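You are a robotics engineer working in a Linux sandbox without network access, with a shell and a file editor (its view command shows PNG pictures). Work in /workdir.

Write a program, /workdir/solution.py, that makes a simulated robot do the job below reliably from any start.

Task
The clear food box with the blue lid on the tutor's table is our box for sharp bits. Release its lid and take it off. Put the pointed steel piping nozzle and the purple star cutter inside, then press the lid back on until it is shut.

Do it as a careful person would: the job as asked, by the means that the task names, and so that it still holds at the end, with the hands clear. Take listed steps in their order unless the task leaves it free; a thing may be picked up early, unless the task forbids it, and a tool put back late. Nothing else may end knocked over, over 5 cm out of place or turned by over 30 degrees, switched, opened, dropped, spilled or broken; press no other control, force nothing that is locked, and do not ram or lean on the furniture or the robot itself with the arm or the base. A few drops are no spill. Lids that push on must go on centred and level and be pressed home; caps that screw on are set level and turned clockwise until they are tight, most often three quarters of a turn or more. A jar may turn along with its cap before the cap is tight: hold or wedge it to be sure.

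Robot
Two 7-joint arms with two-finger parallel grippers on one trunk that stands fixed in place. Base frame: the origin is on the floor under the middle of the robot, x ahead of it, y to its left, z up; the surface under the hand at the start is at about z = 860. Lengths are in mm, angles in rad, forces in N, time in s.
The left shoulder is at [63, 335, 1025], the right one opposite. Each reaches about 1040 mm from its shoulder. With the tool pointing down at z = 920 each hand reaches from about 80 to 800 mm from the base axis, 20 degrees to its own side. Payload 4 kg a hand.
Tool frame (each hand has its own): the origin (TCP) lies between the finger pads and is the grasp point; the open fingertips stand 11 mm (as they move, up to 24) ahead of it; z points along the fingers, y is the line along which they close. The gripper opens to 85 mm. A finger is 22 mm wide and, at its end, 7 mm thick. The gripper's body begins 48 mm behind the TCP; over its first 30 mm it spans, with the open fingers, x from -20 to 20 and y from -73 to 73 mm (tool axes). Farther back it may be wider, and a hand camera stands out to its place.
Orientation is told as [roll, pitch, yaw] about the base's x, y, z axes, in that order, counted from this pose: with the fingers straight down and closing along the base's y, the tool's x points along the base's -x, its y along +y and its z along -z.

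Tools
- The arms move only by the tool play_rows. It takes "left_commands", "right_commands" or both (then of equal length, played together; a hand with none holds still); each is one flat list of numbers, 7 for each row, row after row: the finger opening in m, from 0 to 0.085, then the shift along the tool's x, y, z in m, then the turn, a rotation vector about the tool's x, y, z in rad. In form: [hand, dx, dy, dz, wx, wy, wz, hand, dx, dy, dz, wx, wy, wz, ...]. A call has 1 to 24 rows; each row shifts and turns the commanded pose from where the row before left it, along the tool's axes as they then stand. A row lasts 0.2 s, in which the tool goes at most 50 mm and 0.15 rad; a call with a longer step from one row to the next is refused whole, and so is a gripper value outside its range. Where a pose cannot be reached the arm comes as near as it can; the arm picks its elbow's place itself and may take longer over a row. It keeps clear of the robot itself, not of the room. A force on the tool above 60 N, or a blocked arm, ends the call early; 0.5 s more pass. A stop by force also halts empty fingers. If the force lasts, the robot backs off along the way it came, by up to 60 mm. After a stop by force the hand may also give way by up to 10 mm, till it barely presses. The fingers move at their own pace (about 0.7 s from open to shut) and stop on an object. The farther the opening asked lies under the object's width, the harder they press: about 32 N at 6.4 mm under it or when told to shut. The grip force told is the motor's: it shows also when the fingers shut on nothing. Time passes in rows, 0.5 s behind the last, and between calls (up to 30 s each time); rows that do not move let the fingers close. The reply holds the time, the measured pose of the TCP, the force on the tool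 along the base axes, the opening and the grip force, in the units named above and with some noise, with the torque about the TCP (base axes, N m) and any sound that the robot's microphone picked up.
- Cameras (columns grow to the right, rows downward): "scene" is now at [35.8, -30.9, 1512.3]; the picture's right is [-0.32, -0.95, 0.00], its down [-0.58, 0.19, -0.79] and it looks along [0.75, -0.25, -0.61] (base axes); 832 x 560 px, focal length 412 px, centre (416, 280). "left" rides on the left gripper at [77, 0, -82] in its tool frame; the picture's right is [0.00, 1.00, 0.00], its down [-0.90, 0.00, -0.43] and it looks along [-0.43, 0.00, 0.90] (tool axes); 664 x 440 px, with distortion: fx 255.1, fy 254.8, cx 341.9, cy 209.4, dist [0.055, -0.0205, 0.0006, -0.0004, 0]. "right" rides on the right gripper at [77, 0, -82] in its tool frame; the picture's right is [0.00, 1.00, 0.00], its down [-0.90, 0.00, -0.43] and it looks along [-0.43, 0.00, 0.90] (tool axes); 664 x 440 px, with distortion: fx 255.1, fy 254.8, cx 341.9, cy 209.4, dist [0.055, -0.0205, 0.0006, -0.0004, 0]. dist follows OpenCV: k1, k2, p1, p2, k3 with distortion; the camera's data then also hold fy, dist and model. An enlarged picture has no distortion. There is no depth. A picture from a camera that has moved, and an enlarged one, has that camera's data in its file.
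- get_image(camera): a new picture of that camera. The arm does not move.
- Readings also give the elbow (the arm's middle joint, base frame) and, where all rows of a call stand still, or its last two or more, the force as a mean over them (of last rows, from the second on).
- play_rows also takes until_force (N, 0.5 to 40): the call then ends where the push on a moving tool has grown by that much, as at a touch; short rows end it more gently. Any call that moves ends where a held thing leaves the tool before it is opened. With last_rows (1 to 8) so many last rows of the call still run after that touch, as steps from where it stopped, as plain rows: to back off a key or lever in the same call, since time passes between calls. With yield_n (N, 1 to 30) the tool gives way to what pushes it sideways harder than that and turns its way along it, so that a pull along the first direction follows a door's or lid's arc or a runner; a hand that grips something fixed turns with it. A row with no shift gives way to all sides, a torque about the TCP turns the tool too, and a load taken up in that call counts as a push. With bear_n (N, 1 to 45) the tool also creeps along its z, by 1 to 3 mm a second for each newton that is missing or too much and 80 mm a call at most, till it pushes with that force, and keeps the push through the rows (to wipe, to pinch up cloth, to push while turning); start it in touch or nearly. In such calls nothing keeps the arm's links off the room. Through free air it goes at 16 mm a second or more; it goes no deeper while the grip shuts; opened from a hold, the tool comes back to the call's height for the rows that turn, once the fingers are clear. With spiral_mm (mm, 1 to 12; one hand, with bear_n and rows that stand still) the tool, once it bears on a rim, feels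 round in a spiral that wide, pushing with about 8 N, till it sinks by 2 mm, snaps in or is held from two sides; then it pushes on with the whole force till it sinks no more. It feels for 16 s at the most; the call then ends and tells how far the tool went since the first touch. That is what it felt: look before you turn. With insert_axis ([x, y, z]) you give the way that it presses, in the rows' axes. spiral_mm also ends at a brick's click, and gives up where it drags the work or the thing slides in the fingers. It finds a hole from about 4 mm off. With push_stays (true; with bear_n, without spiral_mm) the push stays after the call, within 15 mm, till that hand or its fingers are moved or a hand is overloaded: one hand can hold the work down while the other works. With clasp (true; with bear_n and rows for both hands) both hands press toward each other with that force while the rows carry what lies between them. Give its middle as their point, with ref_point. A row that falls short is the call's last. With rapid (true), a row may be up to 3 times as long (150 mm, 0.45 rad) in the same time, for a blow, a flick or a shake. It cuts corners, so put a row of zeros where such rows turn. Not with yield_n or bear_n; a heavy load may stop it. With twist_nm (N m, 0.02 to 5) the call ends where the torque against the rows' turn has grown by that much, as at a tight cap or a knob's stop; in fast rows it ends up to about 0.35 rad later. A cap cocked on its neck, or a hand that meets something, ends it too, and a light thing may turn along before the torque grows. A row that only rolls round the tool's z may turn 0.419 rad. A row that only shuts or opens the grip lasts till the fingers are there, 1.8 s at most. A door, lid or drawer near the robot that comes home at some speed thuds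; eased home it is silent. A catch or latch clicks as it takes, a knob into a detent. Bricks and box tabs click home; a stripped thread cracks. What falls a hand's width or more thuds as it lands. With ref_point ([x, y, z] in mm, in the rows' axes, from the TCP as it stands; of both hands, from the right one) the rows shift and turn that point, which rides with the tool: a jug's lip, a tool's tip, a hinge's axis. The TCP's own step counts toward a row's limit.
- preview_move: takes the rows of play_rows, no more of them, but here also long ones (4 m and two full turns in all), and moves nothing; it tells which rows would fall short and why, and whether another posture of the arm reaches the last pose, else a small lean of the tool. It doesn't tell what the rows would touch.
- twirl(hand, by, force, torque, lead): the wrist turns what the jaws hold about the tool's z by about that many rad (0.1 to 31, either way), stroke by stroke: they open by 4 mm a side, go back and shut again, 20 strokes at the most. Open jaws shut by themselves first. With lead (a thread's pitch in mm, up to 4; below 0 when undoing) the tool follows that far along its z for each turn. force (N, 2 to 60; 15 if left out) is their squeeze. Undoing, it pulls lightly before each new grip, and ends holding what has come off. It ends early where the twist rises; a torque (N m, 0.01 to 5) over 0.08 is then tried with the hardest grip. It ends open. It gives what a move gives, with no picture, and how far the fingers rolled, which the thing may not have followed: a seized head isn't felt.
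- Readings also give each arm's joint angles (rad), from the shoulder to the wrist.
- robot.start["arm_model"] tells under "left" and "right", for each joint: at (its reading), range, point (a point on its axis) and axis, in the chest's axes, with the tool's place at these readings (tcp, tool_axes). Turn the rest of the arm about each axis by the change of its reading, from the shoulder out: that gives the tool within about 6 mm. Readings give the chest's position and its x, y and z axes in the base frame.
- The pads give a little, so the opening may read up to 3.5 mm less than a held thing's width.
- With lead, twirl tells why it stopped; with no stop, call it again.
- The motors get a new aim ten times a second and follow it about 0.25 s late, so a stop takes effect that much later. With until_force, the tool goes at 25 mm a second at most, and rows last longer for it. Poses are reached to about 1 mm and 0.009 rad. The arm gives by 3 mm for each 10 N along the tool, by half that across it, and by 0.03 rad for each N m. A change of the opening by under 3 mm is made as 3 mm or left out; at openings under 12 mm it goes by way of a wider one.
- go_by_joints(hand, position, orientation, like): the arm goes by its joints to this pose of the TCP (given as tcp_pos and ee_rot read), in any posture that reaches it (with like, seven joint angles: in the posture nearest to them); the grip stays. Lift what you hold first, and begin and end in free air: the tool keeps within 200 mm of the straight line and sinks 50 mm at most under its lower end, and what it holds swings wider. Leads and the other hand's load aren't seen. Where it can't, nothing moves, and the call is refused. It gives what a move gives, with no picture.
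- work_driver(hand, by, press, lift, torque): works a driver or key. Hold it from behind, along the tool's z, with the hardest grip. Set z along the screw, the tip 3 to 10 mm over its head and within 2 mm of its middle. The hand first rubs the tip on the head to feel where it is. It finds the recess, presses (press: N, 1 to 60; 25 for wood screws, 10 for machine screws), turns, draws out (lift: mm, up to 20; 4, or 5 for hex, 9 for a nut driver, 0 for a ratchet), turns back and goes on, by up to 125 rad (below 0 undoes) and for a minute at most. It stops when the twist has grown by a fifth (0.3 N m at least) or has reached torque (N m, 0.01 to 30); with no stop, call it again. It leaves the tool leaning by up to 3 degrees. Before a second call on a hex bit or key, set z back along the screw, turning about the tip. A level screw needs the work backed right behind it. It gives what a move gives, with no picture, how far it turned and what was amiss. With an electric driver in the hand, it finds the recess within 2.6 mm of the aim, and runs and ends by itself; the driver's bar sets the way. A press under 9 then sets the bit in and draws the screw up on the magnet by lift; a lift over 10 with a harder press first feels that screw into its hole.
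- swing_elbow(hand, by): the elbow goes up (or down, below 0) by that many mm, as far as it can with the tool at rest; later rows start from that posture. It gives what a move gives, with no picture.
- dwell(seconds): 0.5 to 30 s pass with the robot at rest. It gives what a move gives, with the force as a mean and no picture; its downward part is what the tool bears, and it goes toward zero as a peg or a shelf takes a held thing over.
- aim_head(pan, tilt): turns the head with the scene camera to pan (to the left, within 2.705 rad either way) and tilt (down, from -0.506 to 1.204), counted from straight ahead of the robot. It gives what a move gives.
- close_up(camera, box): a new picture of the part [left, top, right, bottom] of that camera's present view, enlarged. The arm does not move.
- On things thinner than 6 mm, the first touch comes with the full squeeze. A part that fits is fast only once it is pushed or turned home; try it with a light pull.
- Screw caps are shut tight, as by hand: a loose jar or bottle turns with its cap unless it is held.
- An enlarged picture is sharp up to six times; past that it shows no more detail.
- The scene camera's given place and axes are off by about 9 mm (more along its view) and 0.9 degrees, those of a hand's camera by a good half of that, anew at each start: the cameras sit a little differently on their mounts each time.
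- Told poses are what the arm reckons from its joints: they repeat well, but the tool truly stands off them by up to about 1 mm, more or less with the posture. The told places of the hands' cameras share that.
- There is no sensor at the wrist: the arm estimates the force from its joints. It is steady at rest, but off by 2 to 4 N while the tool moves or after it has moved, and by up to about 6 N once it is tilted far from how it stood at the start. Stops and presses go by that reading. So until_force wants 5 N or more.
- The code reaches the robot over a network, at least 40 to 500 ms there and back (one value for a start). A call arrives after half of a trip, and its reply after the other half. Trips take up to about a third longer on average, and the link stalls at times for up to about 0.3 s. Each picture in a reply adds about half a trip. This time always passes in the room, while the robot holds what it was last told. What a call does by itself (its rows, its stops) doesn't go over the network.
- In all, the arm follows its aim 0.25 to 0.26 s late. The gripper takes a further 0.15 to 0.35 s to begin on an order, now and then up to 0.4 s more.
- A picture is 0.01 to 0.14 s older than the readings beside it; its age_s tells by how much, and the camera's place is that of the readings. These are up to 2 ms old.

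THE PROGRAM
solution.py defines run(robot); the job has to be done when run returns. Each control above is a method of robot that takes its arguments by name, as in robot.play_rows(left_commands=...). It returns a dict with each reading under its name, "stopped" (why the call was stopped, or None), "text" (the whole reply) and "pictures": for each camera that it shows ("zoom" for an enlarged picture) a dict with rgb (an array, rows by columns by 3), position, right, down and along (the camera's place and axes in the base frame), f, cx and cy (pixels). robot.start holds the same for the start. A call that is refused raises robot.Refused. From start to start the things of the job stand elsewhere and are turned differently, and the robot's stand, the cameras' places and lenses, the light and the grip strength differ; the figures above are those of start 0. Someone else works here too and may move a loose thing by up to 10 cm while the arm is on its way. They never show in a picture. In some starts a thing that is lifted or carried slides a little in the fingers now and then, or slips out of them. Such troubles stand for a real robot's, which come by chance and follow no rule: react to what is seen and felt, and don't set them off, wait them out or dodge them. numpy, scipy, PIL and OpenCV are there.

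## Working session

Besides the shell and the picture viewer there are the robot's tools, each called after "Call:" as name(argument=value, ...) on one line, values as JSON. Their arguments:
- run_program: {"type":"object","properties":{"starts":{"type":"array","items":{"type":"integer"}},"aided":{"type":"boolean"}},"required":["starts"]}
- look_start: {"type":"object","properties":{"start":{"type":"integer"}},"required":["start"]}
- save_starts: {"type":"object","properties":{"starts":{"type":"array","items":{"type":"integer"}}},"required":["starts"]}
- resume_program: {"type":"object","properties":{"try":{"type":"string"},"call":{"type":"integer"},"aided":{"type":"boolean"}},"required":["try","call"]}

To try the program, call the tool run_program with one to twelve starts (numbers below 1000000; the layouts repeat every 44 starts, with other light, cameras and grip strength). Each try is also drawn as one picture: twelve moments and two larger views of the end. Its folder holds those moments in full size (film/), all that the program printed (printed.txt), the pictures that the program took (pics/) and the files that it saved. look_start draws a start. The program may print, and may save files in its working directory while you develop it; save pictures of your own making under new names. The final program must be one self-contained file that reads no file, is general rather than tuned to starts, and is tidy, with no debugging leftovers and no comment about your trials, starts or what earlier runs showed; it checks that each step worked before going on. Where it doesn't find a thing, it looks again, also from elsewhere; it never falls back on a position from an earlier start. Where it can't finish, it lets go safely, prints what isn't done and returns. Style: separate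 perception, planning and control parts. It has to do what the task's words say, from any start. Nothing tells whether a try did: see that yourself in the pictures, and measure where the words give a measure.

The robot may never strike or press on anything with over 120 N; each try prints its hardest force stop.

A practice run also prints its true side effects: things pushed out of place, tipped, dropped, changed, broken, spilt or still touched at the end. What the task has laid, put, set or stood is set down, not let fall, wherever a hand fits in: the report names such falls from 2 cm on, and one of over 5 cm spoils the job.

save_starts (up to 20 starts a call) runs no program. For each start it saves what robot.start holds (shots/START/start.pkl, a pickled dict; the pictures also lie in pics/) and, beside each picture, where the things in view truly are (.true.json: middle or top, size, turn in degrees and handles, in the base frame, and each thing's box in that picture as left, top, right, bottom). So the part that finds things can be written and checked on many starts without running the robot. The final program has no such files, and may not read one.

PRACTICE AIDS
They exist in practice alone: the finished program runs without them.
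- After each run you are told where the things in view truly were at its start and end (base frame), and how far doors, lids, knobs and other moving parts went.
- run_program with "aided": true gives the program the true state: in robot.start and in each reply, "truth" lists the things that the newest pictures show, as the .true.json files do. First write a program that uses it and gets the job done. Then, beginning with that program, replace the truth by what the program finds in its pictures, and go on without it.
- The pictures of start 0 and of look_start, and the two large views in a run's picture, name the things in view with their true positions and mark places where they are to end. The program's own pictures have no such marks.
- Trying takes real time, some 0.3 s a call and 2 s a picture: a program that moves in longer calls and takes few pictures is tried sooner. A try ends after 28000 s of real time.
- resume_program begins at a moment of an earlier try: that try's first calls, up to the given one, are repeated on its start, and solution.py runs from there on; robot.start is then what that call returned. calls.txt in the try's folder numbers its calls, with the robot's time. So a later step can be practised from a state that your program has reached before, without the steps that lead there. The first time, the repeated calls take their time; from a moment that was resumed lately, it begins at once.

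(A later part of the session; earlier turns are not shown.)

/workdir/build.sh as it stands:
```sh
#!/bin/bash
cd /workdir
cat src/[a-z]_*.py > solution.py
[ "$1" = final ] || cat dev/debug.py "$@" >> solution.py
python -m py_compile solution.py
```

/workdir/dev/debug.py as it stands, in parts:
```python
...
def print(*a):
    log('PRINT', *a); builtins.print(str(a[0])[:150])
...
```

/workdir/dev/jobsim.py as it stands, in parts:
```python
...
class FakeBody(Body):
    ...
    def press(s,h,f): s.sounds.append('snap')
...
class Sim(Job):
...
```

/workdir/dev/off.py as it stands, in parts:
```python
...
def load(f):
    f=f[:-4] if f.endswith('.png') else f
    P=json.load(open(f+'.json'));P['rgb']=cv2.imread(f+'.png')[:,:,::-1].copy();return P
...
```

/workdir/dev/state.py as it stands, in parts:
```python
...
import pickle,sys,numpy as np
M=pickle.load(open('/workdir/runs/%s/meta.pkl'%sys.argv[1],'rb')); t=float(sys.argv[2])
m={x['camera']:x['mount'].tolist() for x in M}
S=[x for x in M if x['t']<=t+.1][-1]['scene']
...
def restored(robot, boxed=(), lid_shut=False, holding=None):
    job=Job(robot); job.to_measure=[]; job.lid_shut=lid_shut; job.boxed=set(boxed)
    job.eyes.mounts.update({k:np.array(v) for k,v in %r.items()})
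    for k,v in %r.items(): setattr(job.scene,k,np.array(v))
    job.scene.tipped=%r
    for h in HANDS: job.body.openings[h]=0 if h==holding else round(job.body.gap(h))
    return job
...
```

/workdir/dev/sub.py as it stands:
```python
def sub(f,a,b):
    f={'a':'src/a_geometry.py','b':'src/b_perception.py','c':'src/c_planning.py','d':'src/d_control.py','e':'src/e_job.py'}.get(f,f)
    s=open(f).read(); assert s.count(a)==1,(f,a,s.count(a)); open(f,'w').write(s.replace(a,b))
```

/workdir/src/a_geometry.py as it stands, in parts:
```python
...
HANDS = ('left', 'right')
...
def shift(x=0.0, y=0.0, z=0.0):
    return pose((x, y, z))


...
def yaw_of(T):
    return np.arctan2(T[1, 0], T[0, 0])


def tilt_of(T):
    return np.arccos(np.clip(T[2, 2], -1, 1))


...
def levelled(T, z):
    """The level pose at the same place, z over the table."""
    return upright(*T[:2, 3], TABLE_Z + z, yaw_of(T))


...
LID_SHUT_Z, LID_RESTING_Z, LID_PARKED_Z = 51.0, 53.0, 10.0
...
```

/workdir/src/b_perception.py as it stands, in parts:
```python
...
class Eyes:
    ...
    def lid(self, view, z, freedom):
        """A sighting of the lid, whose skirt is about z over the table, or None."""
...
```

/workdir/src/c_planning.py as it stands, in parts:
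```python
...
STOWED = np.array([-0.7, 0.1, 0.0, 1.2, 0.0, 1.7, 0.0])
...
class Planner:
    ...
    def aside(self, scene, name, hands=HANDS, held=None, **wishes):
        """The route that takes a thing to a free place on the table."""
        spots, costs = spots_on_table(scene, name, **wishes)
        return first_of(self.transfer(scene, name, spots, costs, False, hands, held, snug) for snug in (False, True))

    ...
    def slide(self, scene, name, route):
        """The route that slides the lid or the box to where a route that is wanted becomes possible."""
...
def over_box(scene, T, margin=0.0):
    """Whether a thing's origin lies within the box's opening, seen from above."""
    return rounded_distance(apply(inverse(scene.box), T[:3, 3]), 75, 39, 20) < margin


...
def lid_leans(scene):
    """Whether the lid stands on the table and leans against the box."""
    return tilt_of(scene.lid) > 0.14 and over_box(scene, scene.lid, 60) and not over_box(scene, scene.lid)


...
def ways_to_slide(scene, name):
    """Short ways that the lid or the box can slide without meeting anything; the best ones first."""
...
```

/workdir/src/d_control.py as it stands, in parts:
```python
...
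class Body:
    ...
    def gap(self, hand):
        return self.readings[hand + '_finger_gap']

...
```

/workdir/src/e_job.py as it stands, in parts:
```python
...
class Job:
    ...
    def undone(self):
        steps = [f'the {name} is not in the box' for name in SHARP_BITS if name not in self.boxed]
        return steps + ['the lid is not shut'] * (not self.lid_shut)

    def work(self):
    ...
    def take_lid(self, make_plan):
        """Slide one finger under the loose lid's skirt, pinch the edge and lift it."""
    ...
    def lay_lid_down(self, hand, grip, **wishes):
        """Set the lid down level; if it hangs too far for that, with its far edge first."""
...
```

```bash
cd /workdir && for r in 046_start107 046_start114; do echo == $r; ./lg $r 200 | grep -v '   #' | grep -v 'fit ' | cut -c1-170 | grep -A14 CHAOS; done; echo; ./lg 046_start108 200 | grep -v 'fit ' | cut -c1-190 | grep -A110 CHAOS
```

```text
== 046_start107
 268.0 PRINT CHAOS drop lid1
 270.0 PRINT Trouble: dropped.
 270.0 >> let_go #162
 280.7 >> survey #166
 280.7  =  lid scene (619.7 -78.6 893.3 y-107.4 t39.6)  truth ([616.0, -81.0, 898.0], 70.0, 40, 274)
 280.7 >> park_lid #168
 280.7 >> slide #168
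 280.7 PRINT Trouble: no hand has a free route.
 280.7 >> let_go #168
 280.7 >> survey #168
 280.7  =  lid scene (619.9 -78.6 893.1 y-107.3 t39.5)  truth ([616.0, -81.0, 898.0], 70.0, 40, 274)
 280.7 >> park_lid #170
 280.7 >> slide #170
 280.7 PRINT Trouble: no hand has a free route.
 280.7 >> let_go #170
== 046_start114
 294.6 PRINT CHAOS drop lid1
 296.8 PRINT Trouble: dropped.
 296.8 >> let_go #168
 304.1 >> survey #170
 304.1  =  lid scene (649.6 -94.2 889.5 y-126.8 t39.7)  truth ([648.0, -96.0, 898.0], 52.0, 41, 297)
 304.1 >> park_lid #172
 304.1 >> slide #172
 304.1 PRINT Trouble: no hand has a free route.
 304.1 >> let_go #172
 304.1 >> survey #172
 304.1  =  lid scene (650.0 -94.2 889.2 y-126.8 t39.7)  truth ([648.0, -96.0, 898.0], 52.0, 41, 297)
 304.1 >> park_lid #174
 304.1 >> slide #174
 304.1 PRINT Trouble: no hand has a free route.
 304.1 >> let_go #174

 173.2 PRINT CHAOS drop lid0
 174.4    #100 play l 1  [616.3, 96.6, 959.1] [-1.098, -0.003, 1.567] F [-4.2, 4.1, 1.0] gap 31.9  
 175.2    #101 play l 1  [593.7, 97.2, 970.1] [-1.098, -0.003, 1.566] F [-1.6, 3.8, -1.2] gap 31.9  
 175.2 PRINT Trouble: dropped.
 175.2 >> let_go #101
 182.9 >> survey #103
 182.9  =  lid scene (774.0 113.7 864.2 y-71.9 t8.5)  truth ([770.0, 113.0, 868.0], 108.0, 180, 175)
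 182.9  =  nozzle scene (437.0 47.6 860.0 y0.0 t0.0)  truth ([439.0, 50.0, 881.0], 148.0, 0, 183)
 182.9  =  star scene (708.4 -221.5 860.0 y53.8 t0.0)  truth ([706.0, -223.0, 870.0], -163.0, 0, 183)
 182.9 >> park_lid #107
 182.9 >> slide #107
 190.4    #108 play l 1  [358.2, 579.3, 1221.4] [-0.002, 0.145, -2.441] F [-0.7, 0.6, 1.4] gap 84.8  
 195.2  -  plan left cost 0.7 None [0.28, 0.88, -0.0, 0.69, -0.02, 1.28, 0.07] [0.27, 0.88, -0.04, 0.68, 0.01, 1.28, 0.05]
 195.2  =  lid left (769.1 114.0 870.0 y-71.8 t0.0)  truth ([770.0, 113.0, 868.0], 108.0, 180, 195)
 197.7    #113 play l 1  [758.0, 120.7, 1001.3] [0.0, 0.298, 2.792] F [-2.3, 2.5, -1.5] gap 0.0  
 199.5    #114 play l 6  [756.2, 114.1, 925.1] [-0.1, 0.414, 2.758] F [-0.6, 1.5, 1.7] gap 0.0  
 204.9    #115 play l 24 {'until_force': 5.0} [760.0, 116.1, 892.4] [-0.106, 0.414, 2.754] F [-2.8, 1.7, 5.2] gap 0.0  
 204.9 PRINT Trouble: the fingertips do not feel the lid.
 204.9 >> let_go #115
 208.1    #116 play l 13  [733.0, 119.7, 948.1] [-0.108, 0.41, 2.754] F [0.6, 1.4, -1.2] gap 0.0  
 209.1    #117 play l 2  [733.3, 119.6, 979.0] [-0.107, 0.41, 2.754] F [-1.7, 1.4, -0.9] gap 0.0  
 214.3 >> survey #119
 214.3  =  lid scene (772.9 114.0 864.5 y-71.9 t8.5)  truth ([769.0, 113.0, 868.0], 108.0, 180, 209)
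 214.3  =  nozzle scene (436.8 47.6 860.0 y0.0 t0.0)  truth ([439.0, 50.0, 881.0], 148.0, 0, 214)
 214.3  =  star scene (708.4 -221.7 860.0 y54.1 t0.0)  truth ([706.0, -223.0, 870.0], -163.0, 0, 214)
 214.3 >> park_lid #123
 214.3 >> slide #123
 223.5    #124 play l 1  [358.6, 578.9, 1221.6] [0.003, 0.141, -2.442] F [1.1, 0.6, 0.4] gap 85.1  
 228.9  -  plan left cost 1.1 None [0.34, 0.89, -0.0, 0.65, 0.1, 1.31, -0.35] [0.33, 0.89, -0.03, 0.65, 0.13, 1.32, -0.36]
 228.9  =  lid left (768.5 114.6 870.0 y-71.8 t0.0)  truth ([769.0, 113.0, 868.0], 108.0, 180, 229)
 231.5    #129 play l 1  [755.5, 115.1, 1001.5] [0.002, 0.298, -3.14] F [-1.9, 1.9, 1.5] gap 0.0  
 234.1    #130 play l 6  [755.6, 112.0, 923.9] [-0.059, 0.443, 3.122] F [-2.3, 2.2, -0.4] gap 0.0  
 239.3    #131 play l 23 {'until_force': 5.0} [759.4, 113.9, 892.6] [-0.058, 0.438, 3.115] F [-2.9, 0.9, 3.9] gap 0.0  
 239.3 PRINT Trouble: the fingertips do not feel the lid.
 239.3 >> let_go #131
 242.7    #132 play l 14  [731.5, 111.1, 947.5] [-0.059, 0.434, 3.116] F [-0.4, 3.5, 0.2] gap 0.0  
 243.9    #133 play l 3  [731.8, 111.3, 978.3] [-0.059, 0.434, 3.116] F [-2.2, 2.0, -0.3] gap 0.0  
 248.8 >> survey #135
 248.8  =  lid scene (773.3 114.0 864.2 y-71.9 t8.5)  truth ([769.0, 113.0, 868.0], 108.0, 180, 244)
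 248.8  =  nozzle scene (436.9 47.6 860.0 y0.0 t0.0)  truth ([439.0, 50.0, 881.0], 148.0, 0, 249)
 248.8  =  star scene (708.4 -221.6 860.0 y53.9 t0.0)  truth ([706.0, -223.0, 870.0], -163.0, 0, 249)
 248.8 >> park_lid #139
 248.8 >> slide #139
 257.2    #140 play l 1  [357.8, 579.4, 1220.9] [0.0, 0.138, -2.442] F [-0.8, 0.2, -0.4] gap 85.1  
 262.1  -  plan left cost 1.4 None [0.22, 0.91, 0.0, 0.61, -0.14, 1.35, 0.49] [0.22, 0.92, -0.02, 0.61, -0.12, 1.35, 0.48]
 262.1  =  lid left (770.1 114.2 869.5 y-71.8 t12.3)  truth ([769.0, 113.0, 868.0], 108.0, 180, 262)
 264.5    #145 play l 1  [761.2, 127.8, 1000.4] [-0.003, 0.304, 2.438] F [-1.9, 0.6, -0.7] gap 85.1  
 267.9  -  plan left cost 1.1 None [0.23, 0.88, 0.0, 0.65, -0.14, 1.34, 0.48] [0.22, 0.89, -0.02, 0.65, -0.12, 1.34, 0.48]
 267.9  =  lid left (770.1 114.4 869.7 y-71.8 t13.5)  truth ([769.0, 113.0, 868.0], 108.0, 180, 268)
 270.4    #149 play l 1  [753.4, 125.1, 1005.8] [0.0, 0.3, 2.44] F [-2.0, 2.6, -0.2] gap 0.0  
 272.4    #150 play l 6  [760.1, 117.3, 924.9] [-0.019, 0.309, 2.442] F [-0.1, 0.2, 0.7] gap 0.0  
 277.8    #151 play l 24 {'until_force': 5.0} [762.4, 117.5, 892.5] [-0.025, 0.314, 2.44] F [-2.7, 2.8, 2.6] gap 0.0  
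 277.8 PRINT Trouble: the fingertips do not feel the lid.
 277.8 >> let_go #151
 281.2    #152 play l 14  [746.1, 129.5, 951.3] [-0.025, 0.314, 2.442] F [-2.5, 1.9, -0.3] gap 0.0  
 282.4    #153 play l 3  [746.1, 129.8, 981.2] [-0.025, 0.314, 2.44] F [-1.3, 1.4, -0.7] gap 0.0  
 286.8 >> survey #155
 286.8  =  lid scene (772.8 114.1 864.2 y-71.8 t8.5)  truth ([769.0, 113.0, 868.0], 108.0, 180, 278)
 286.8  =  nozzle scene (436.9 47.5 860.0 y0.0 t0.0)  truth ([439.0, 50.0, 881.0], 148.0, 0, 287)
 286.8  =  star scene (708.3 -221.5 860.0 y54.1 t0.0)  truth ([706.0, -223.0, 870.0], -163.0, 0, 287)
 286.8 >> park_lid #159
 286.8 >> slide #159
 295.1    #160 play l 1  [358.2, 579.2, 1220.5] [-0.002, 0.138, -2.442] F [1.0, 0.9, 0.6] gap 85.1  
 300.6  -  plan left cost 1.6 None [0.49, 1.02, -0.0, 0.45, 0.42, 1.5, -1.19] [0.5, 1.02, 0.05, 0.46, 0.37, 1.49, -1.18]
 300.6  =  lid left (769.7 114.1 868.8 y-71.8 t12.8)  truth ([769.0, 113.0, 868.0], 108.0, 180, 278)
 302.1    #165 play l 1  [753.5, 96.6, 998.7] [0.002, 0.45, -2.442] F [-1.6, 3.4, 0.6] gap 85.1  
 305.5  -  plan left cost 1.2 None [0.5, 0.99, 0.0, 0.5, 0.42, 1.49, -1.2] [0.51, 0.99, 0.05, 0.5, 0.37, 1.48, -1.19]
 305.5  =  lid left (769.6 114.1 868.8 y-71.8 t14.0)  truth ([769.0, 113.0, 868.0], 108.0, 180, 278)
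 308.0    #169 play l 1  [745.9, 95.5, 1001.6] [0.002, 0.45, -2.442] F [-0.9, 1.1, 1.4] gap 0.0  
 309.9    #170 play l 6  [758.3, 105.9, 922.9] [0.004, 0.468, -2.44] F [-1.5, 1.3, 1.5] gap 0.0  
 315.3    #171 play l 24 {'until_force': 5.0} [757.7, 104.7, 892.6] [0.004, 0.468, -2.44] F [-1.4, 1.4, 3.4] gap 0.0 STOP stopped in row 24 (left hand): the force on the tool changed by as m
 317.1    #172 play l 4 {'until_force': 5.0} [757.2, 105.8, 892.8] [0.011, 0.469, -2.445] F [-1.2, 1.6, 1.5] gap 0.0 STOP stopped in row 4 (left hand): the force on the tool changed by as mu
 319.9    #173 play l 11 {'bear_n': 10.0} [777.5, 145.4, 892.5] [0.021, 0.472, -2.441] F [-2.0, -2.4, 6.7] gap 0.0  
 321.9    #174 play l 7  [774.1, 149.7, 916.7] [-0.007, 0.468, -2.447] F [-0.3, 1.6, -1.1] gap 0.0  
 323.7    #175 play l 6  [760.9, 136.1, 1002.0] [0.012, 0.471, -2.44] F [0.2, 1.9, -0.5] gap 0.0  
 328.8 >> survey #177
 328.8  =  lid scene (791.1 155.9 865.4 y-71.9 t8.5)  truth ([788.0, 154.0, 868.0], 108.0, 180, 320)
 328.8  =  nozzle scene (436.9 47.6 860.0 y0.0 t0.0)  truth ([439.0, 50.0, 881.0], 148.0, 0, 329)
 328.8  =  star scene (708.4 -221.5 860.0 y53.7 t0.0)  truth ([706.0, -223.0, 870.0], -163.0, 0, 329)
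 328.8 >> park_lid #181
 328.8 >> take_lid #181
 334.5    #182 play r 1  [358.1, -579.4, 1221.4] [-0.002, 0.141, 2.439] F [-0.2, 0.0, 1.0] gap 29.1  
 340.5  -  plan right cost 1.5 (754.3 154.8 870.0 y-90.0 t0.0) [0.49, 0.8, -0.5, 1.41, 1.44, 0.63, 0.08] [0.51, 0.8, -0.46, 1.41, 1.4, 0.61, 0.09]
 340.5  =  lid right (790.0 151.3 866.0 y-72.3 t8.3)  truth ([788.0, 154.0, 868.0], 108.0, 180, 320)
 342.8    #187 play r 5  [720.1, 128.1, 897.8] [0.827, -0.002, -1.257] F [0.2, 0.2, 0.0] gap 29.1  
 342.8  =  lid right (789.3 150.2 866.3 y-71.9 t8.3)  truth ([788.0, 154.0, 868.0], 108.0, 180, 320)
 344.2    #189 play r 1  [723.6, 128.8, 901.3] [0.827, -0.002, -1.257] F [-1.0, 1.6, 0.8] gap 29.1  
 345.0    #190 play r 1  [723.5, 128.8, 901.0] [0.827, -0.002, -1.257] F [-0.9, 1.7, 0.6] gap 29.1  
 346.2    #191 play r 3  [724.4, 128.7, 895.8] [0.831, 0.007, -1.257] F [0.7, 1.1, 0.4] gap 29.1  
 349.4    #192 play r 13  [742.5, 134.9, 893.8] [0.826, -0.002, -1.248] F [0.3, 0.0, 0.2] gap 29.1  
 350.6    #193 play r 1  [742.5, 134.8, 894.0] [0.827, -0.002, -1.248] F [0.3, 0.2, 0.2] gap 0.0  
 350.6 PRINT Trouble: the right fingers shut to 0 mm instead of 21.
 350.6 >> let_go #193
 354.0    #194 play r 14  [698.5, 120.6, 938.6] [0.827, -0.002, -1.248] F [0.3, 0.7, 1.2] gap 0.0  
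 355.0    #195 play r 2  [698.3, 120.1, 968.6] [0.826, -0.002, -1.248] F [0.1, 0.8, -0.1] gap 0.0  
 361.1 >> survey #197
 361.1  =  lid scene (806.8 162.1 865.0 y-72.1 t8.5)  truth ([793.0, 158.0, 868.0], 109.0, 180, 349)
 361.1  =  nozzle scene (436.7 47.6 860.0 y0.0 t0.0)  truth ([439.0, 50.0, 881.0], 148.0, 0, 361)
 361.1  =  star scene (708.4 -221.5 860.0 y53.8 t0.0)  truth ([706.0, -223.0, 870.0], -163.0, 0, 361)
 361.1 >> park_lid #201
 361.1 >> take_lid #201
 367.5    #202 play l 1  [358.3, 578.9, 1220.9] [0.002, 0.141, -2.443] F [-1.5, 0.9, 0.8] gap 28.8  
 373.5  -  plan left cost 1.5 (754.3 224.8 870.0 y-70.0 t0.0) [0.59, 0.64, -0.0, 1.64, 1.2, 0.66, -0.26] [0.58, 0.64, -0.01, 1.63, 1.2, 0.67, -0.26]
 373.5  =  lid left (802.5 159.5 869.2 y-70.1 t8.8)  truth ([793.0, 158.0, 868.0], 109.0, 180, 349)
 376.0    #207 play l 5  [733.3, 134.2, 902.1] [-0.815, -0.005, 1.913] F [-2.0, 3.8, 0.1] gap 28.8  
 376.0  =  lid left (808.0 165.3 870.0 y-70.9 t0.0)  truth ([793.0, 158.0, 868.0], 109.0, 180, 349)
 377.8    #209 play l 2  [739.3, 141.6, 894.5] [-0.974, 0.0, 1.904] F [-2.6, 4.7, -0.8] gap 28.8  
 378.6    #210 play l 1  [739.3, 141.6, 894.3] [-0.974, 0.0, 1.904] F [-2.6, 4.7, -0.7] gap 28.8  
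 380.5    #211 play l 3  [740.0, 141.0, 891.2] [-0.967, -0.002, 1.904] F [-2.5, 4.2, 2.4] gap 28.8  
 383.9    #212 play l 14  [757.1, 149.0, 890.8] [-0.97, 0.003, 1.904] F [-6.1, 3.8, 4.4] gap 28.8  
 385.1    #213 play l 1  [758.3, 148.9, 889.3] [-0.97, 0.003, 1.904] F [-2.9, 4.9, -0.4] gap 3.1  
```

View /workdir/runs/046_start108/film.png

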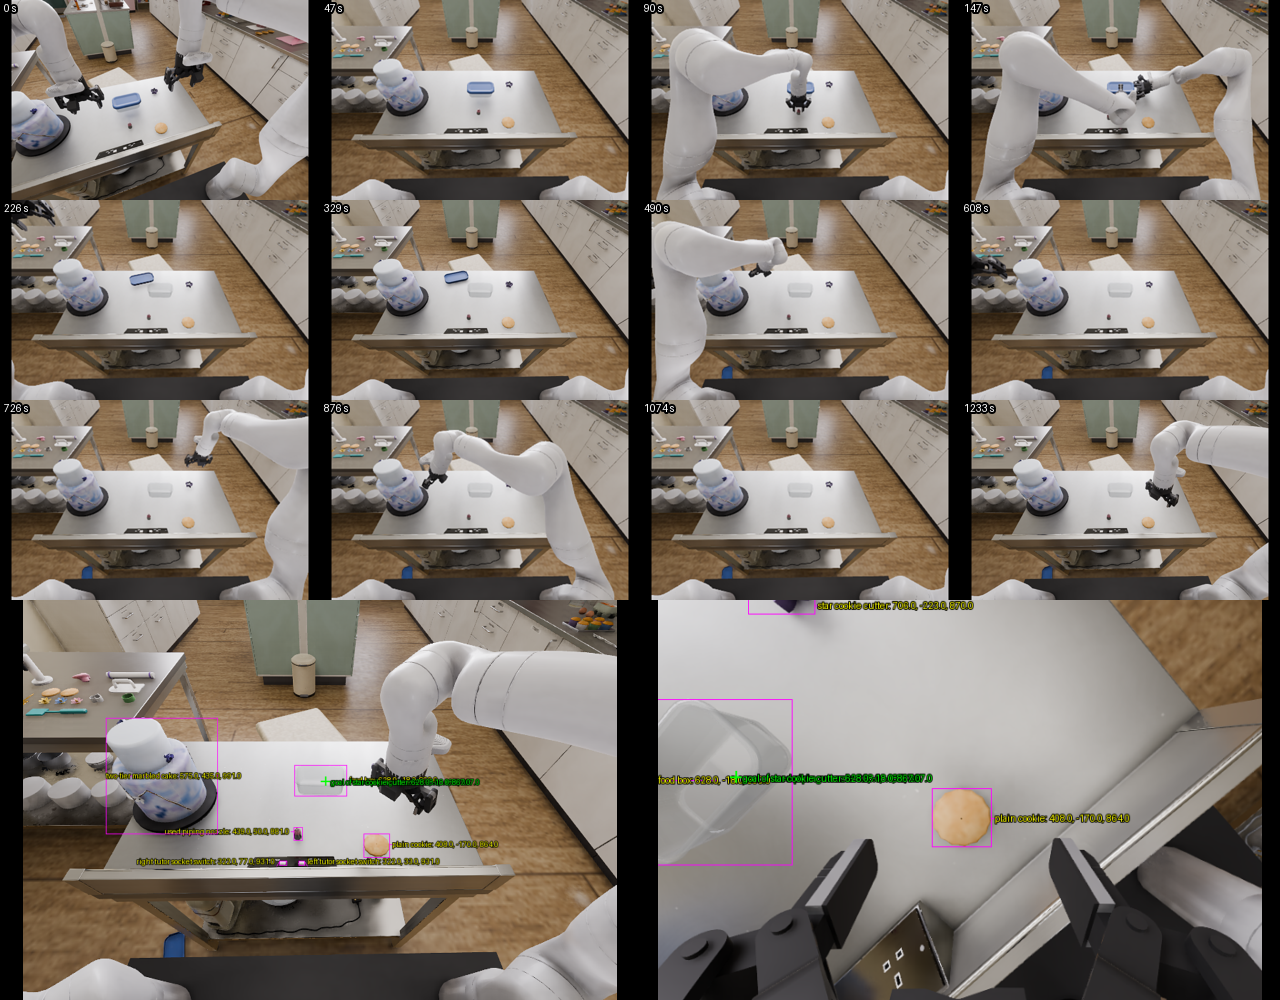

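```bash
cd /workdir && cat dev/state.py; cat > /tmp/t2.py <<'E'
from jobsim import *
f=lambda T:'None' if T is None else '(%.0f %.0f %.0f y%.0f t%.0f)'%(*T[:3,3],np.degrees(yaw_of(T)),np.degrees(tilt_of(T)))
for run,seed in (('046_start107',107),('046_start114',114)):
    m=pickle.load(open('/workdir/runs/%s/meta.pkl'%run,'rb'))[-1]
    j=Sim(seed); S=j.scene; P=j.planner
    for h in HANDS: j.body.q[h]=STOWED.copy()
    vars(S).update(m['scene'])
    for n in 'table box lid nozzle star cake cookie'.split(): print(n,f(getattr(S,n)))
    print('leans',lid_leans(S),'over',over_box(S,S.lid),S.lid[:3,2])
    ways=ways_to_slide(S,'lid'); print(len(ways))
    for w in ways[:20]:
        after=replace(S,lid=levelled(shift(*w)@S.lid,LID_PARKED_Z))
        print(w,bool(P.press(S,w)),bool(P.aside(after,'lid')))
E
./py /tmp/t2.py; ls runs/046_start107/film runs/046_start107/pics | tail -30
```

```text
"""state.py run time: code that rebuilds the job's knowledge at that time, for resume_program"""
import pickle,sys,numpy as np
M=pickle.load(open('/workdir/runs/%s/meta.pkl'%sys.argv[1],'rb')); t=float(sys.argv[2])
m={x['camera']:x['mount'].tolist() for x in M}
S=[x for x in M if x['t']<=t+.1][-1]['scene']
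print('''
def restored(robot, boxed=(), lid_shut=False, holding=None):
    job=Job(robot); job.to_measure=[]; job.lid_shut=lid_shut; job.boxed=set(boxed)
    job.eyes.mounts.update({k:np.array(v) for k,v in %r.items()})
    for k,v in %r.items(): setattr(job.scene,k,np.array(v))
    job.scene.tipped=%r
    for h in HANDS: job.body.openings[h]=0 if h==holding else round(job.body.gap(h))
    return job
'''%(m,{k:v.tolist() for k,v in S.items() if isinstance(v,np.ndarray)},S['tipped']))
table (590 105 860 y-0 t0)
box (681 -151 860 y89 t0)
lid (620 -79 893 y-107 t39)
nozzle (680 -201 864 y-0 t0)
star (682 -134 864 y177 t0)
cake (578 497 860 y1 t0)
cookie (449 -304 860 y-0 t0)
leans True over False [-0.62  0.14  0.77]
11
[-56.57  56.57   0.  ] True False
[-73.91  30.61   0.  ] True False
[-84.85  84.85   0.  ] True False
[-80.   0.   0.] True False
[-110.87   45.92    0.  ] True False
[-120.    0.    0.] True False
[-73.91 -30.61   0.  ] True False
[-110.87  -45.92    0.  ] True False
[-41.57  17.22   0.  ] True False
[-31.82  31.82   0.  ] True False
[-45.   0.   0.] True False
table (529 49 860 y0 t0)
box (591 -21 860 y89 t0)
lid (649 -94 890 y-127 t40)
nozzle (592 28 864 y1 t0)
star (591 -38 864 y-173 t0)
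cake (524 433 860 y1 t0)
cookie (367 -172 860 y0 t0)
leans True over False [ 0.5  -0.4   0.77]
10
[ 73.91 -30.61   0.  ] True False
[ 56.57 -56.57   0.  ] True False
[ 84.85 -84.85   0.  ] True False
[80.  0.  0.] True False
[  45.92 -110.87    0.  ] True False
[ 30.61 -73.91   0.  ] True False
[  -0. -120.    0.] True False
[ 41.57 -17.22   0.  ] True False
[ 31.82 -31.82   0.  ] True False
[ -0. -80.   0.] True False
199_zoom.json
199_zoom.png
200_scene.json
200_scene.png
201_zoom.json
201_zoom.png
202_scene.json
202_scene.png
203_zoom.json
203_zoom.png
204_scene.json
204_scene.png
205_zoom.json
205_zoom.png
206_scene.json
206_scene.png
207_zoom.json
207_zoom.png
208_scene.json
208_scene.png
209_zoom.json
209_zoom.png
210_scene.json
210_scene.png
211_zoom.json
211_zoom.png
212_scene.json
212_scene.png
213_zoom.json
213_zoom.png
```

```bash
cd /workdir && cat > /tmp/e.py <<'E'
from sub import sub
sub('d',"self.gap(hand) > 5","self.gap(hand) > 1")
sub('e','''        if lid_leans(self.scene) or parking(self.scene) is None:
            self.slide(parking)
            return
        plan = self.take_lid(lambda: parking(self.scene))
        self.lay_lid_down(plan.hand, plan.grip, **wishes)
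''','''        if lid_leans(self.scene):
            self.slide(lid_is_parked)
        elif parking(self.scene) is None:
            self.slide(parking)
        else:
            plan = self.take_lid(lambda: parking(self.scene))
            self.lay_lid_down(plan.hand, plan.grip, **wishes)
''')
E
./py /tmp/e.py; ./py dev/state.py 046_start107 281 > /tmp/s.py; cat >> /tmp/s.py <<'E'
ATTEMPTS=7
def run(robot):
    job=restored(robot,('nozzle','star')); job.work(); print(str(job.undone()))
E
./build.sh /tmp/s.py; grep -n "" runs/046_start107/calls.txt | sed -n 160,170p | cut -c1-120;  grep -n "" runs/046_start114/calls.txt | sed -n 166,174p | cut -c1-120
```

```text
160:160 268.0 s play_rows
161:161 269.2 s play_rows
162:162 270.0 s play_rows
163:163 273.2 s play_rows
164:164 274.4 s play_rows
165:165 277.5 s go_by_joints
166:166 280.7 s go_by_joints
167:167 280.8 s get_image
168:168 281.4 s close_up
169:169 288.3 s get_image
170:170 289.0 s close_up
166:166 294.6 s play_rows
167:167 295.9 s play_rows
168:168 296.8 s play_rows
169:169 300.9 s go_by_joints
170:170 304.1 s go_by_joints
171:171 304.3 s get_image
172:172 305.1 s close_up
173:173 307.4 s get_image
174:174 308.2 s close_up
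```

Call:
resume_program(try="046_start107", call=166, aided=true)

```text
start 107: the program ran to its end; ended at 494 s after 104 calls; force stops 0; side effects: none; picture: runs/047_start107/film.png
truly, at the start (base frame, mm): food box middle [680.0, -155.0, 890.0], turned 90.0 degrees; used piping nozzle middle [607.0, -187.0, 881.0], turned 174.0 degrees; star cookie cutter middle [541.0, -115.0, 870.0], turned -29.0 degrees; left tutor socket switch middle [322.0, 83.0, 931.0], turned to -7.0 degrees (shut -7.0, open 7.0); right tutor socket switch middle [322.0, 127.0, 931.0], turned to -7.0 degrees (shut -7.0, open 7.0); lid middle [680.0, -155.0, 919.0], turned 90.0 degrees; plain cookie middle [460.0, -305.0, 864.0], turned 90.0 degrees
truly, at the end (base frame, mm): food box middle [686.0, -152.0, 890.0], turned 86.0 degrees; used piping nozzle middle [682.0, -203.0, 885.0], turned -102.0 degrees; star cookie cutter middle [689.0, -136.0, 874.0], turned -41.0 degrees; lid middle [628.0, -75.0, 898.0], turned 62.0 degrees; left tutor socket switch middle [322.0, 83.0, 931.0], turned to -7.0 degrees (shut -7.0, open 7.0); right tutor socket switch middle [322.0, 127.0, 931.0], turned to -7.0 degrees (shut -7.0, open 7.0); two-tier marbled cake middle [575.0, 485.0, 991.0], turned 90.0 degrees; plain cookie middle [460.0, -305.0, 864.0], turned 90.0 degrees
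truly, parts that move: left tutor socket switch turns from -7 (shut) to 7 (open) degrees: -7 at the start, -7 to -7 on the way, -7 at the end; right tutor socket switch turns from -7 (shut) to 7 (open) degrees: -7 at the start, -7 to -7 on the way, -7 at the end
['the lid is not shut']
```

```bash
cd /workdir && ./lg 047_start107 200 | grep -v 'fit ' | cut -c1-190 | head -60
```

```text
   0.0 >> survey #0
   0.0  =  lid scene (620.0 -78.6 893.0 y-107.2 t39.2)  truth None
   0.0 >> park_lid #2
   0.0 >> slide #2
 283.5    #3 play r 1  [358.3, -579.7, 1221.1] [-0.003, 0.14, 2.44] F [1.4, 0.8, -2.0] gap 85.2  
 286.9  -  plan right cost 0.6 None [0.37, 0.64, 0.0, 1.03, -0.1, 1.36, 0.69] [0.36, 0.64, -0.02, 1.03, -0.08, 1.36, 0.69]
 286.9  =  lid right (621.4 -81.2 890.6 y-109.7 t39.5)  truth ([616.0, -81.0, 898.0], 70.0, 40, 287)
 289.4    #7 play r 1  [606.8, -85.4, 1029.4] [-0.002, 0.152, -2.093] F [1.5, 0.0, -1.4] gap 0.0  
 291.2    #8 play r 6  [612.0, -78.5, 943.7] [0.021, 0.096, -2.131] F [0.1, -0.3, -0.2] gap 0.0  
 294.5    #9 play r 23 {'until_force': 5.0} [612.5, -79.7, 929.5] [0.021, 0.096, -2.14] F [-0.7, 2.2, 0.6] gap 0.0 STOP stopped in row 13 (right hand): the force on the tool changed by as mu
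 296.1    #10 play r 14 {'until_force': 5.0} [613.0, -79.7, 929.4] [0.021, 0.098, -2.14] F [-0.9, 0.6, 1.0] gap 0.0 STOP stopped in row 5 (right hand): the force on the tool changed by as mu
 300.1    #11 play r 17 {'bear_n': 10.0} [562.6, -22.1, 884.7] [0.03, 0.097, -2.141] F [4.7, -3.1, 7.4] gap 0.0  
 303.3    #12 play r 13  [552.9, -20.7, 938.3] [0.012, 0.094, -2.131] F [-0.4, -0.8, -3.0] gap 0.0  
 305.1    #13 play r 6  [553.6, -23.6, 1026.8] [0.019, 0.099, -2.131] F [-1.3, -0.1, -2.1] gap 0.0  
 310.1 >> survey #15
 310.1  =  lid scene (620.1 -77.9 893.7 y-107.7 t39.8)  truth ([617.0, -80.0, 898.0], 70.0, 40, 308)
 310.1 >> park_lid #17
 310.1 >> slide #17
 313.2    #18 play r 1  [358.1, -580.0, 1221.0] [0.0, 0.136, 2.442] F [1.2, 0.3, -2.0] gap 85.2  
 316.7  -  plan right cost 0.7 None [0.37, 0.64, 0.0, 1.02, -0.1, 1.37, 0.69] [0.36, 0.64, -0.02, 1.02, -0.08, 1.37, 0.68]
 316.7  =  lid right (621.9 -80.5 890.7 y-110.2 t39.5)  truth ([617.0, -80.0, 898.0], 70.0, 40, 317)
 319.2    #22 play r 1  [607.5, -84.0, 1030.1] [0.0, 0.15, -2.098] F [-0.2, -0.9, -1.2] gap 0.0  
 321.0    #23 play r 6  [613.4, -78.9, 944.5] [0.012, 0.092, -2.131] F [-0.1, 1.3, -0.4] gap 0.0  
 324.9    #24 play r 24 {'until_force': 5.0} [613.3, -78.8, 928.7] [0.012, 0.094, -2.14] F [-0.2, 2.6, 0.4] gap 0.0 STOP stopped in row 16 (right hand): the force on the tool changed by as m
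 326.3    #25 play r 13 {'until_force': 5.0} [613.1, -78.8, 928.2] [0.012, 0.094, -2.14] F [-1.0, 0.0, 2.0] gap 0.0 STOP stopped in row 4 (right hand): the force on the tool changed by as mu
 330.3    #26 play r 17 {'bear_n': 10.0} [562.2, -21.2, 884.8] [0.021, 0.096, -2.141] F [5.1, -4.0, 6.7] gap 0.0  
 333.5    #27 play r 13  [553.7, -19.9, 938.5] [0.0, 0.089, -2.131] F [-0.2, 0.7, -2.4] gap 0.0  
 335.2    #28 play r 6  [555.8, -21.7, 1027.5] [0.007, 0.087, -2.139] F [0.8, -2.0, -3.2] gap 0.0  
 339.9 >> survey #30
 339.9  =  lid scene (622.4 -77.2 892.8 y-108.2 t39.0)  truth ([618.0, -79.0, 898.0], 69.0, 40, 338)
 339.9 >> park_lid #32
 339.9 >> slide #32
 343.3    #33 play r 1  [358.0, -579.5, 1220.9] [-0.002, 0.14, 2.442] F [1.0, 0.7, -0.9] gap 84.8  
 346.7  -  plan right cost 0.6 None [0.37, 0.64, 0.0, 1.01, -0.1, 1.37, 0.69] [0.36, 0.65, -0.04, 1.0, -0.07, 1.38, 0.67]
 346.7  =  lid right (623.5 -79.6 890.6 y-110.8 t39.6)  truth ([618.0, -79.0, 898.0], 69.0, 40, 347)
 349.4    #37 play r 1  [609.3, -82.8, 1029.2] [-0.002, 0.147, -2.096] F [1.6, -0.1, -0.8] gap 0.0  
 351.2    #38 play r 6  [614.6, -77.0, 944.2] [0.024, 0.094, -2.131] F [0.5, 0.6, -1.0] gap 0.0  
 354.4    #39 play r 24 {'until_force': 5.0} [615.0, -78.1, 929.9] [0.024, 0.094, -2.131] F [0.8, 0.6, 1.1] gap 0.0 STOP stopped in row 13 (right hand): the force on the tool changed by as m
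 356.1    #40 play r 14 {'until_force': 5.0} [615.2, -78.0, 928.9] [0.026, 0.098, -2.14] F [1.0, 0.8, -0.3] gap 0.0 STOP stopped in row 6 (right hand): the force on the tool changed by as mu
 360.1    #41 play r 17 {'bear_n': 10.0} [564.5, -20.9, 884.8] [0.033, 0.099, -2.143] F [4.8, -3.8, 7.2] gap 0.0  
 363.3    #42 play r 13  [555.7, -18.2, 938.4] [0.017, 0.096, -2.134] F [-0.4, 1.0, -3.4] gap 0.0  
 365.1    #43 play r 6  [555.5, -20.4, 1027.5] [0.023, 0.089, -2.134] F [-1.5, 0.3, -1.7] gap 0.0  
 369.7 >> survey #45
 369.7  =  lid scene (623.7 -76.8 892.8 y-108.0 t39.2)  truth ([619.0, -79.0, 898.0], 69.0, 40, 367)
 369.7 >> park_lid #47
 369.7 >> slide #47
 372.9    #48 play r 1  [358.0, -579.3, 1220.8] [0.002, 0.14, 2.44] F [1.5, 1.1, -0.1] gap 84.8  
 376.4  -  plan right cost 0.7 None [0.37, 0.65, 0.0, 1.01, -0.1, 1.37, 0.69] [0.36, 0.65, -0.02, 1.01, -0.08, 1.37, 0.68]
 376.4  =  lid right (624.7 -79.2 891.0 y-111.0 t39.5)  truth ([619.0, -79.0, 898.0], 69.0, 40, 376)
 379.1    #52 play r 1  [610.8, -83.1, 1028.9] [0.005, 0.148, -2.096] F [0.8, -1.0, -1.9] gap 0.0  
 380.9    #53 play r 6  [615.3, -75.3, 945.4] [0.017, 0.091, -2.136] F [2.2, 0.1, -0.7] gap 0.0  
 384.4    #54 play r 24 {'until_force': 5.0} [615.3, -76.8, 928.4] [0.017, 0.091, -2.145] F [-0.8, 1.7, 1.6] gap 0.0 STOP stopped in row 15 (right hand): the force on the tool changed by as 
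 386.1    #55 play r 13 {'until_force': 5.0} [615.5, -76.6, 928.2] [0.025, 0.089, -2.143] F [-1.0, 1.1, 1.9] gap 0.0 STOP stopped in row 5 (right hand): the force on the tool changed by as m
 391.4    #56 play r 24 {'bear_n': 10.0} [539.8, 7.7, 884.8] [0.033, 0.089, -2.147] F [7.7, -5.3, 11.5] gap 0.0  
 394.6    #57 play r 13  [525.6, 13.0, 936.0] [0.012, 0.079, -2.145] F [-0.3, 0.7, -2.6] gap 0.0  
 395.8    #58 play r 3  [530.8, 7.6, 944.9] [0.014, 0.089, -2.145] F [0.4, 2.0, -3.4] gap 0.0  
 397.6    #59 play r 6  [528.0, 9.6, 1026.7] [0.026, 0.087, -2.145] F [1.5, 0.7, -3.0] gap 0.0  
 402.8 >> survey #61
 402.8  =  lid scene (624.6 -76.7 892.8 y-108.6 t39.2)  truth ([620.0, -79.0, 898.0], 69.0, 40, 400)
 402.8 >> park_lid #63
```

View /workdir/runs/047_start107/film.png

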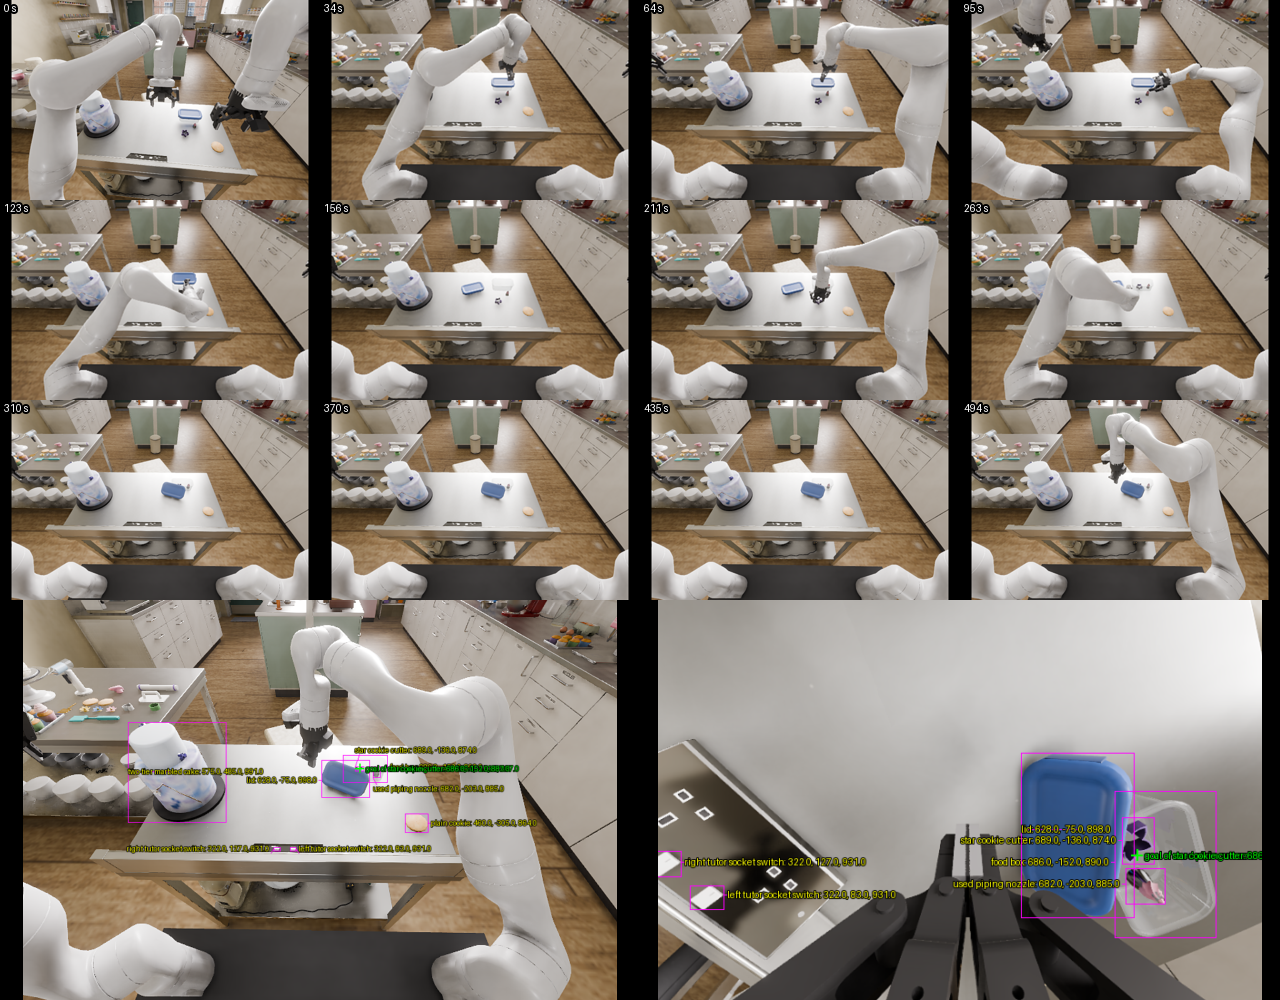

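```bash
cd /workdir && cat > /tmp/e.py <<'E'
from sub import sub
sub('c','''        free &= ways @ thing[:3, 2] > 0.6 * np.sin(tilt_of(thing)) * np.linalg.norm(ways, axis=1)
''','''        free &= np.abs(ways @ thing[:3, 2]) < 0.25 * np.sin(tilt_of(thing)) * np.linalg.norm(ways, axis=1)
''')
E
./py /tmp/e.py; ./py /tmp/t2.py | grep -A9 leans; ./build.sh /tmp/s.py
```

```text
leans True over False [-0.62  0.14  0.77]
1
[  0. 120.   0.] True True
table (529 49 860 y0 t0)
box (591 -21 860 y89 t0)
lid (649 -94 890 y-127 t40)
nozzle (592 28 864 y1 t0)
star (591 -38 864 y-173 t0)
cake (524 433 860 y1 t0)
cookie (367 -172 860 y0 t0)
leans True over False [ 0.5  -0.4   0.77]
1
[84.85 84.85  0.  ] True False
```

Call:
resume_program(try="046_start107", call=166, aided=true)

```text
start 107: the program ran to its end; ended at 515 s after 135 calls; force stops 0; side effects: none; picture: runs/048_start107/film.png
truly, at the start (base frame, mm): food box middle [680.0, -155.0, 890.0], turned 90.0 degrees; used piping nozzle middle [607.0, -187.0, 881.0], turned 174.0 degrees; star cookie cutter middle [541.0, -115.0, 870.0], turned -29.0 degrees; left tutor socket switch middle [322.0, 83.0, 931.0], turned to -7.0 degrees (shut -7.0, open 7.0); right tutor socket switch middle [322.0, 127.0, 931.0], turned to -7.0 degrees (shut -7.0, open 7.0); lid middle [680.0, -155.0, 919.0], turned 90.0 degrees; plain cookie middle [460.0, -305.0, 864.0], turned 90.0 degrees
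truly, at the end (base frame, mm): food box middle [691.0, -138.0, 890.0], turned 69.0 degrees; used piping nozzle middle [695.0, -186.0, 885.0], turned -153.0 degrees; star cookie cutter middle [708.0, -127.0, 874.0], turned -57.0 degrees; two-tier marbled cake middle [575.0, 485.0, 991.0], turned 90.0 degrees
truly, parts that move: left tutor socket switch turns from -7 (shut) to 7 (open) degrees: -7 at the start, -7 to -7 on the way, -7 at the end; right tutor socket switch turns from -7 (shut) to 7 (open) degrees: -7 at the start, -7 to -7 on the way, -7 at the end
[]
```

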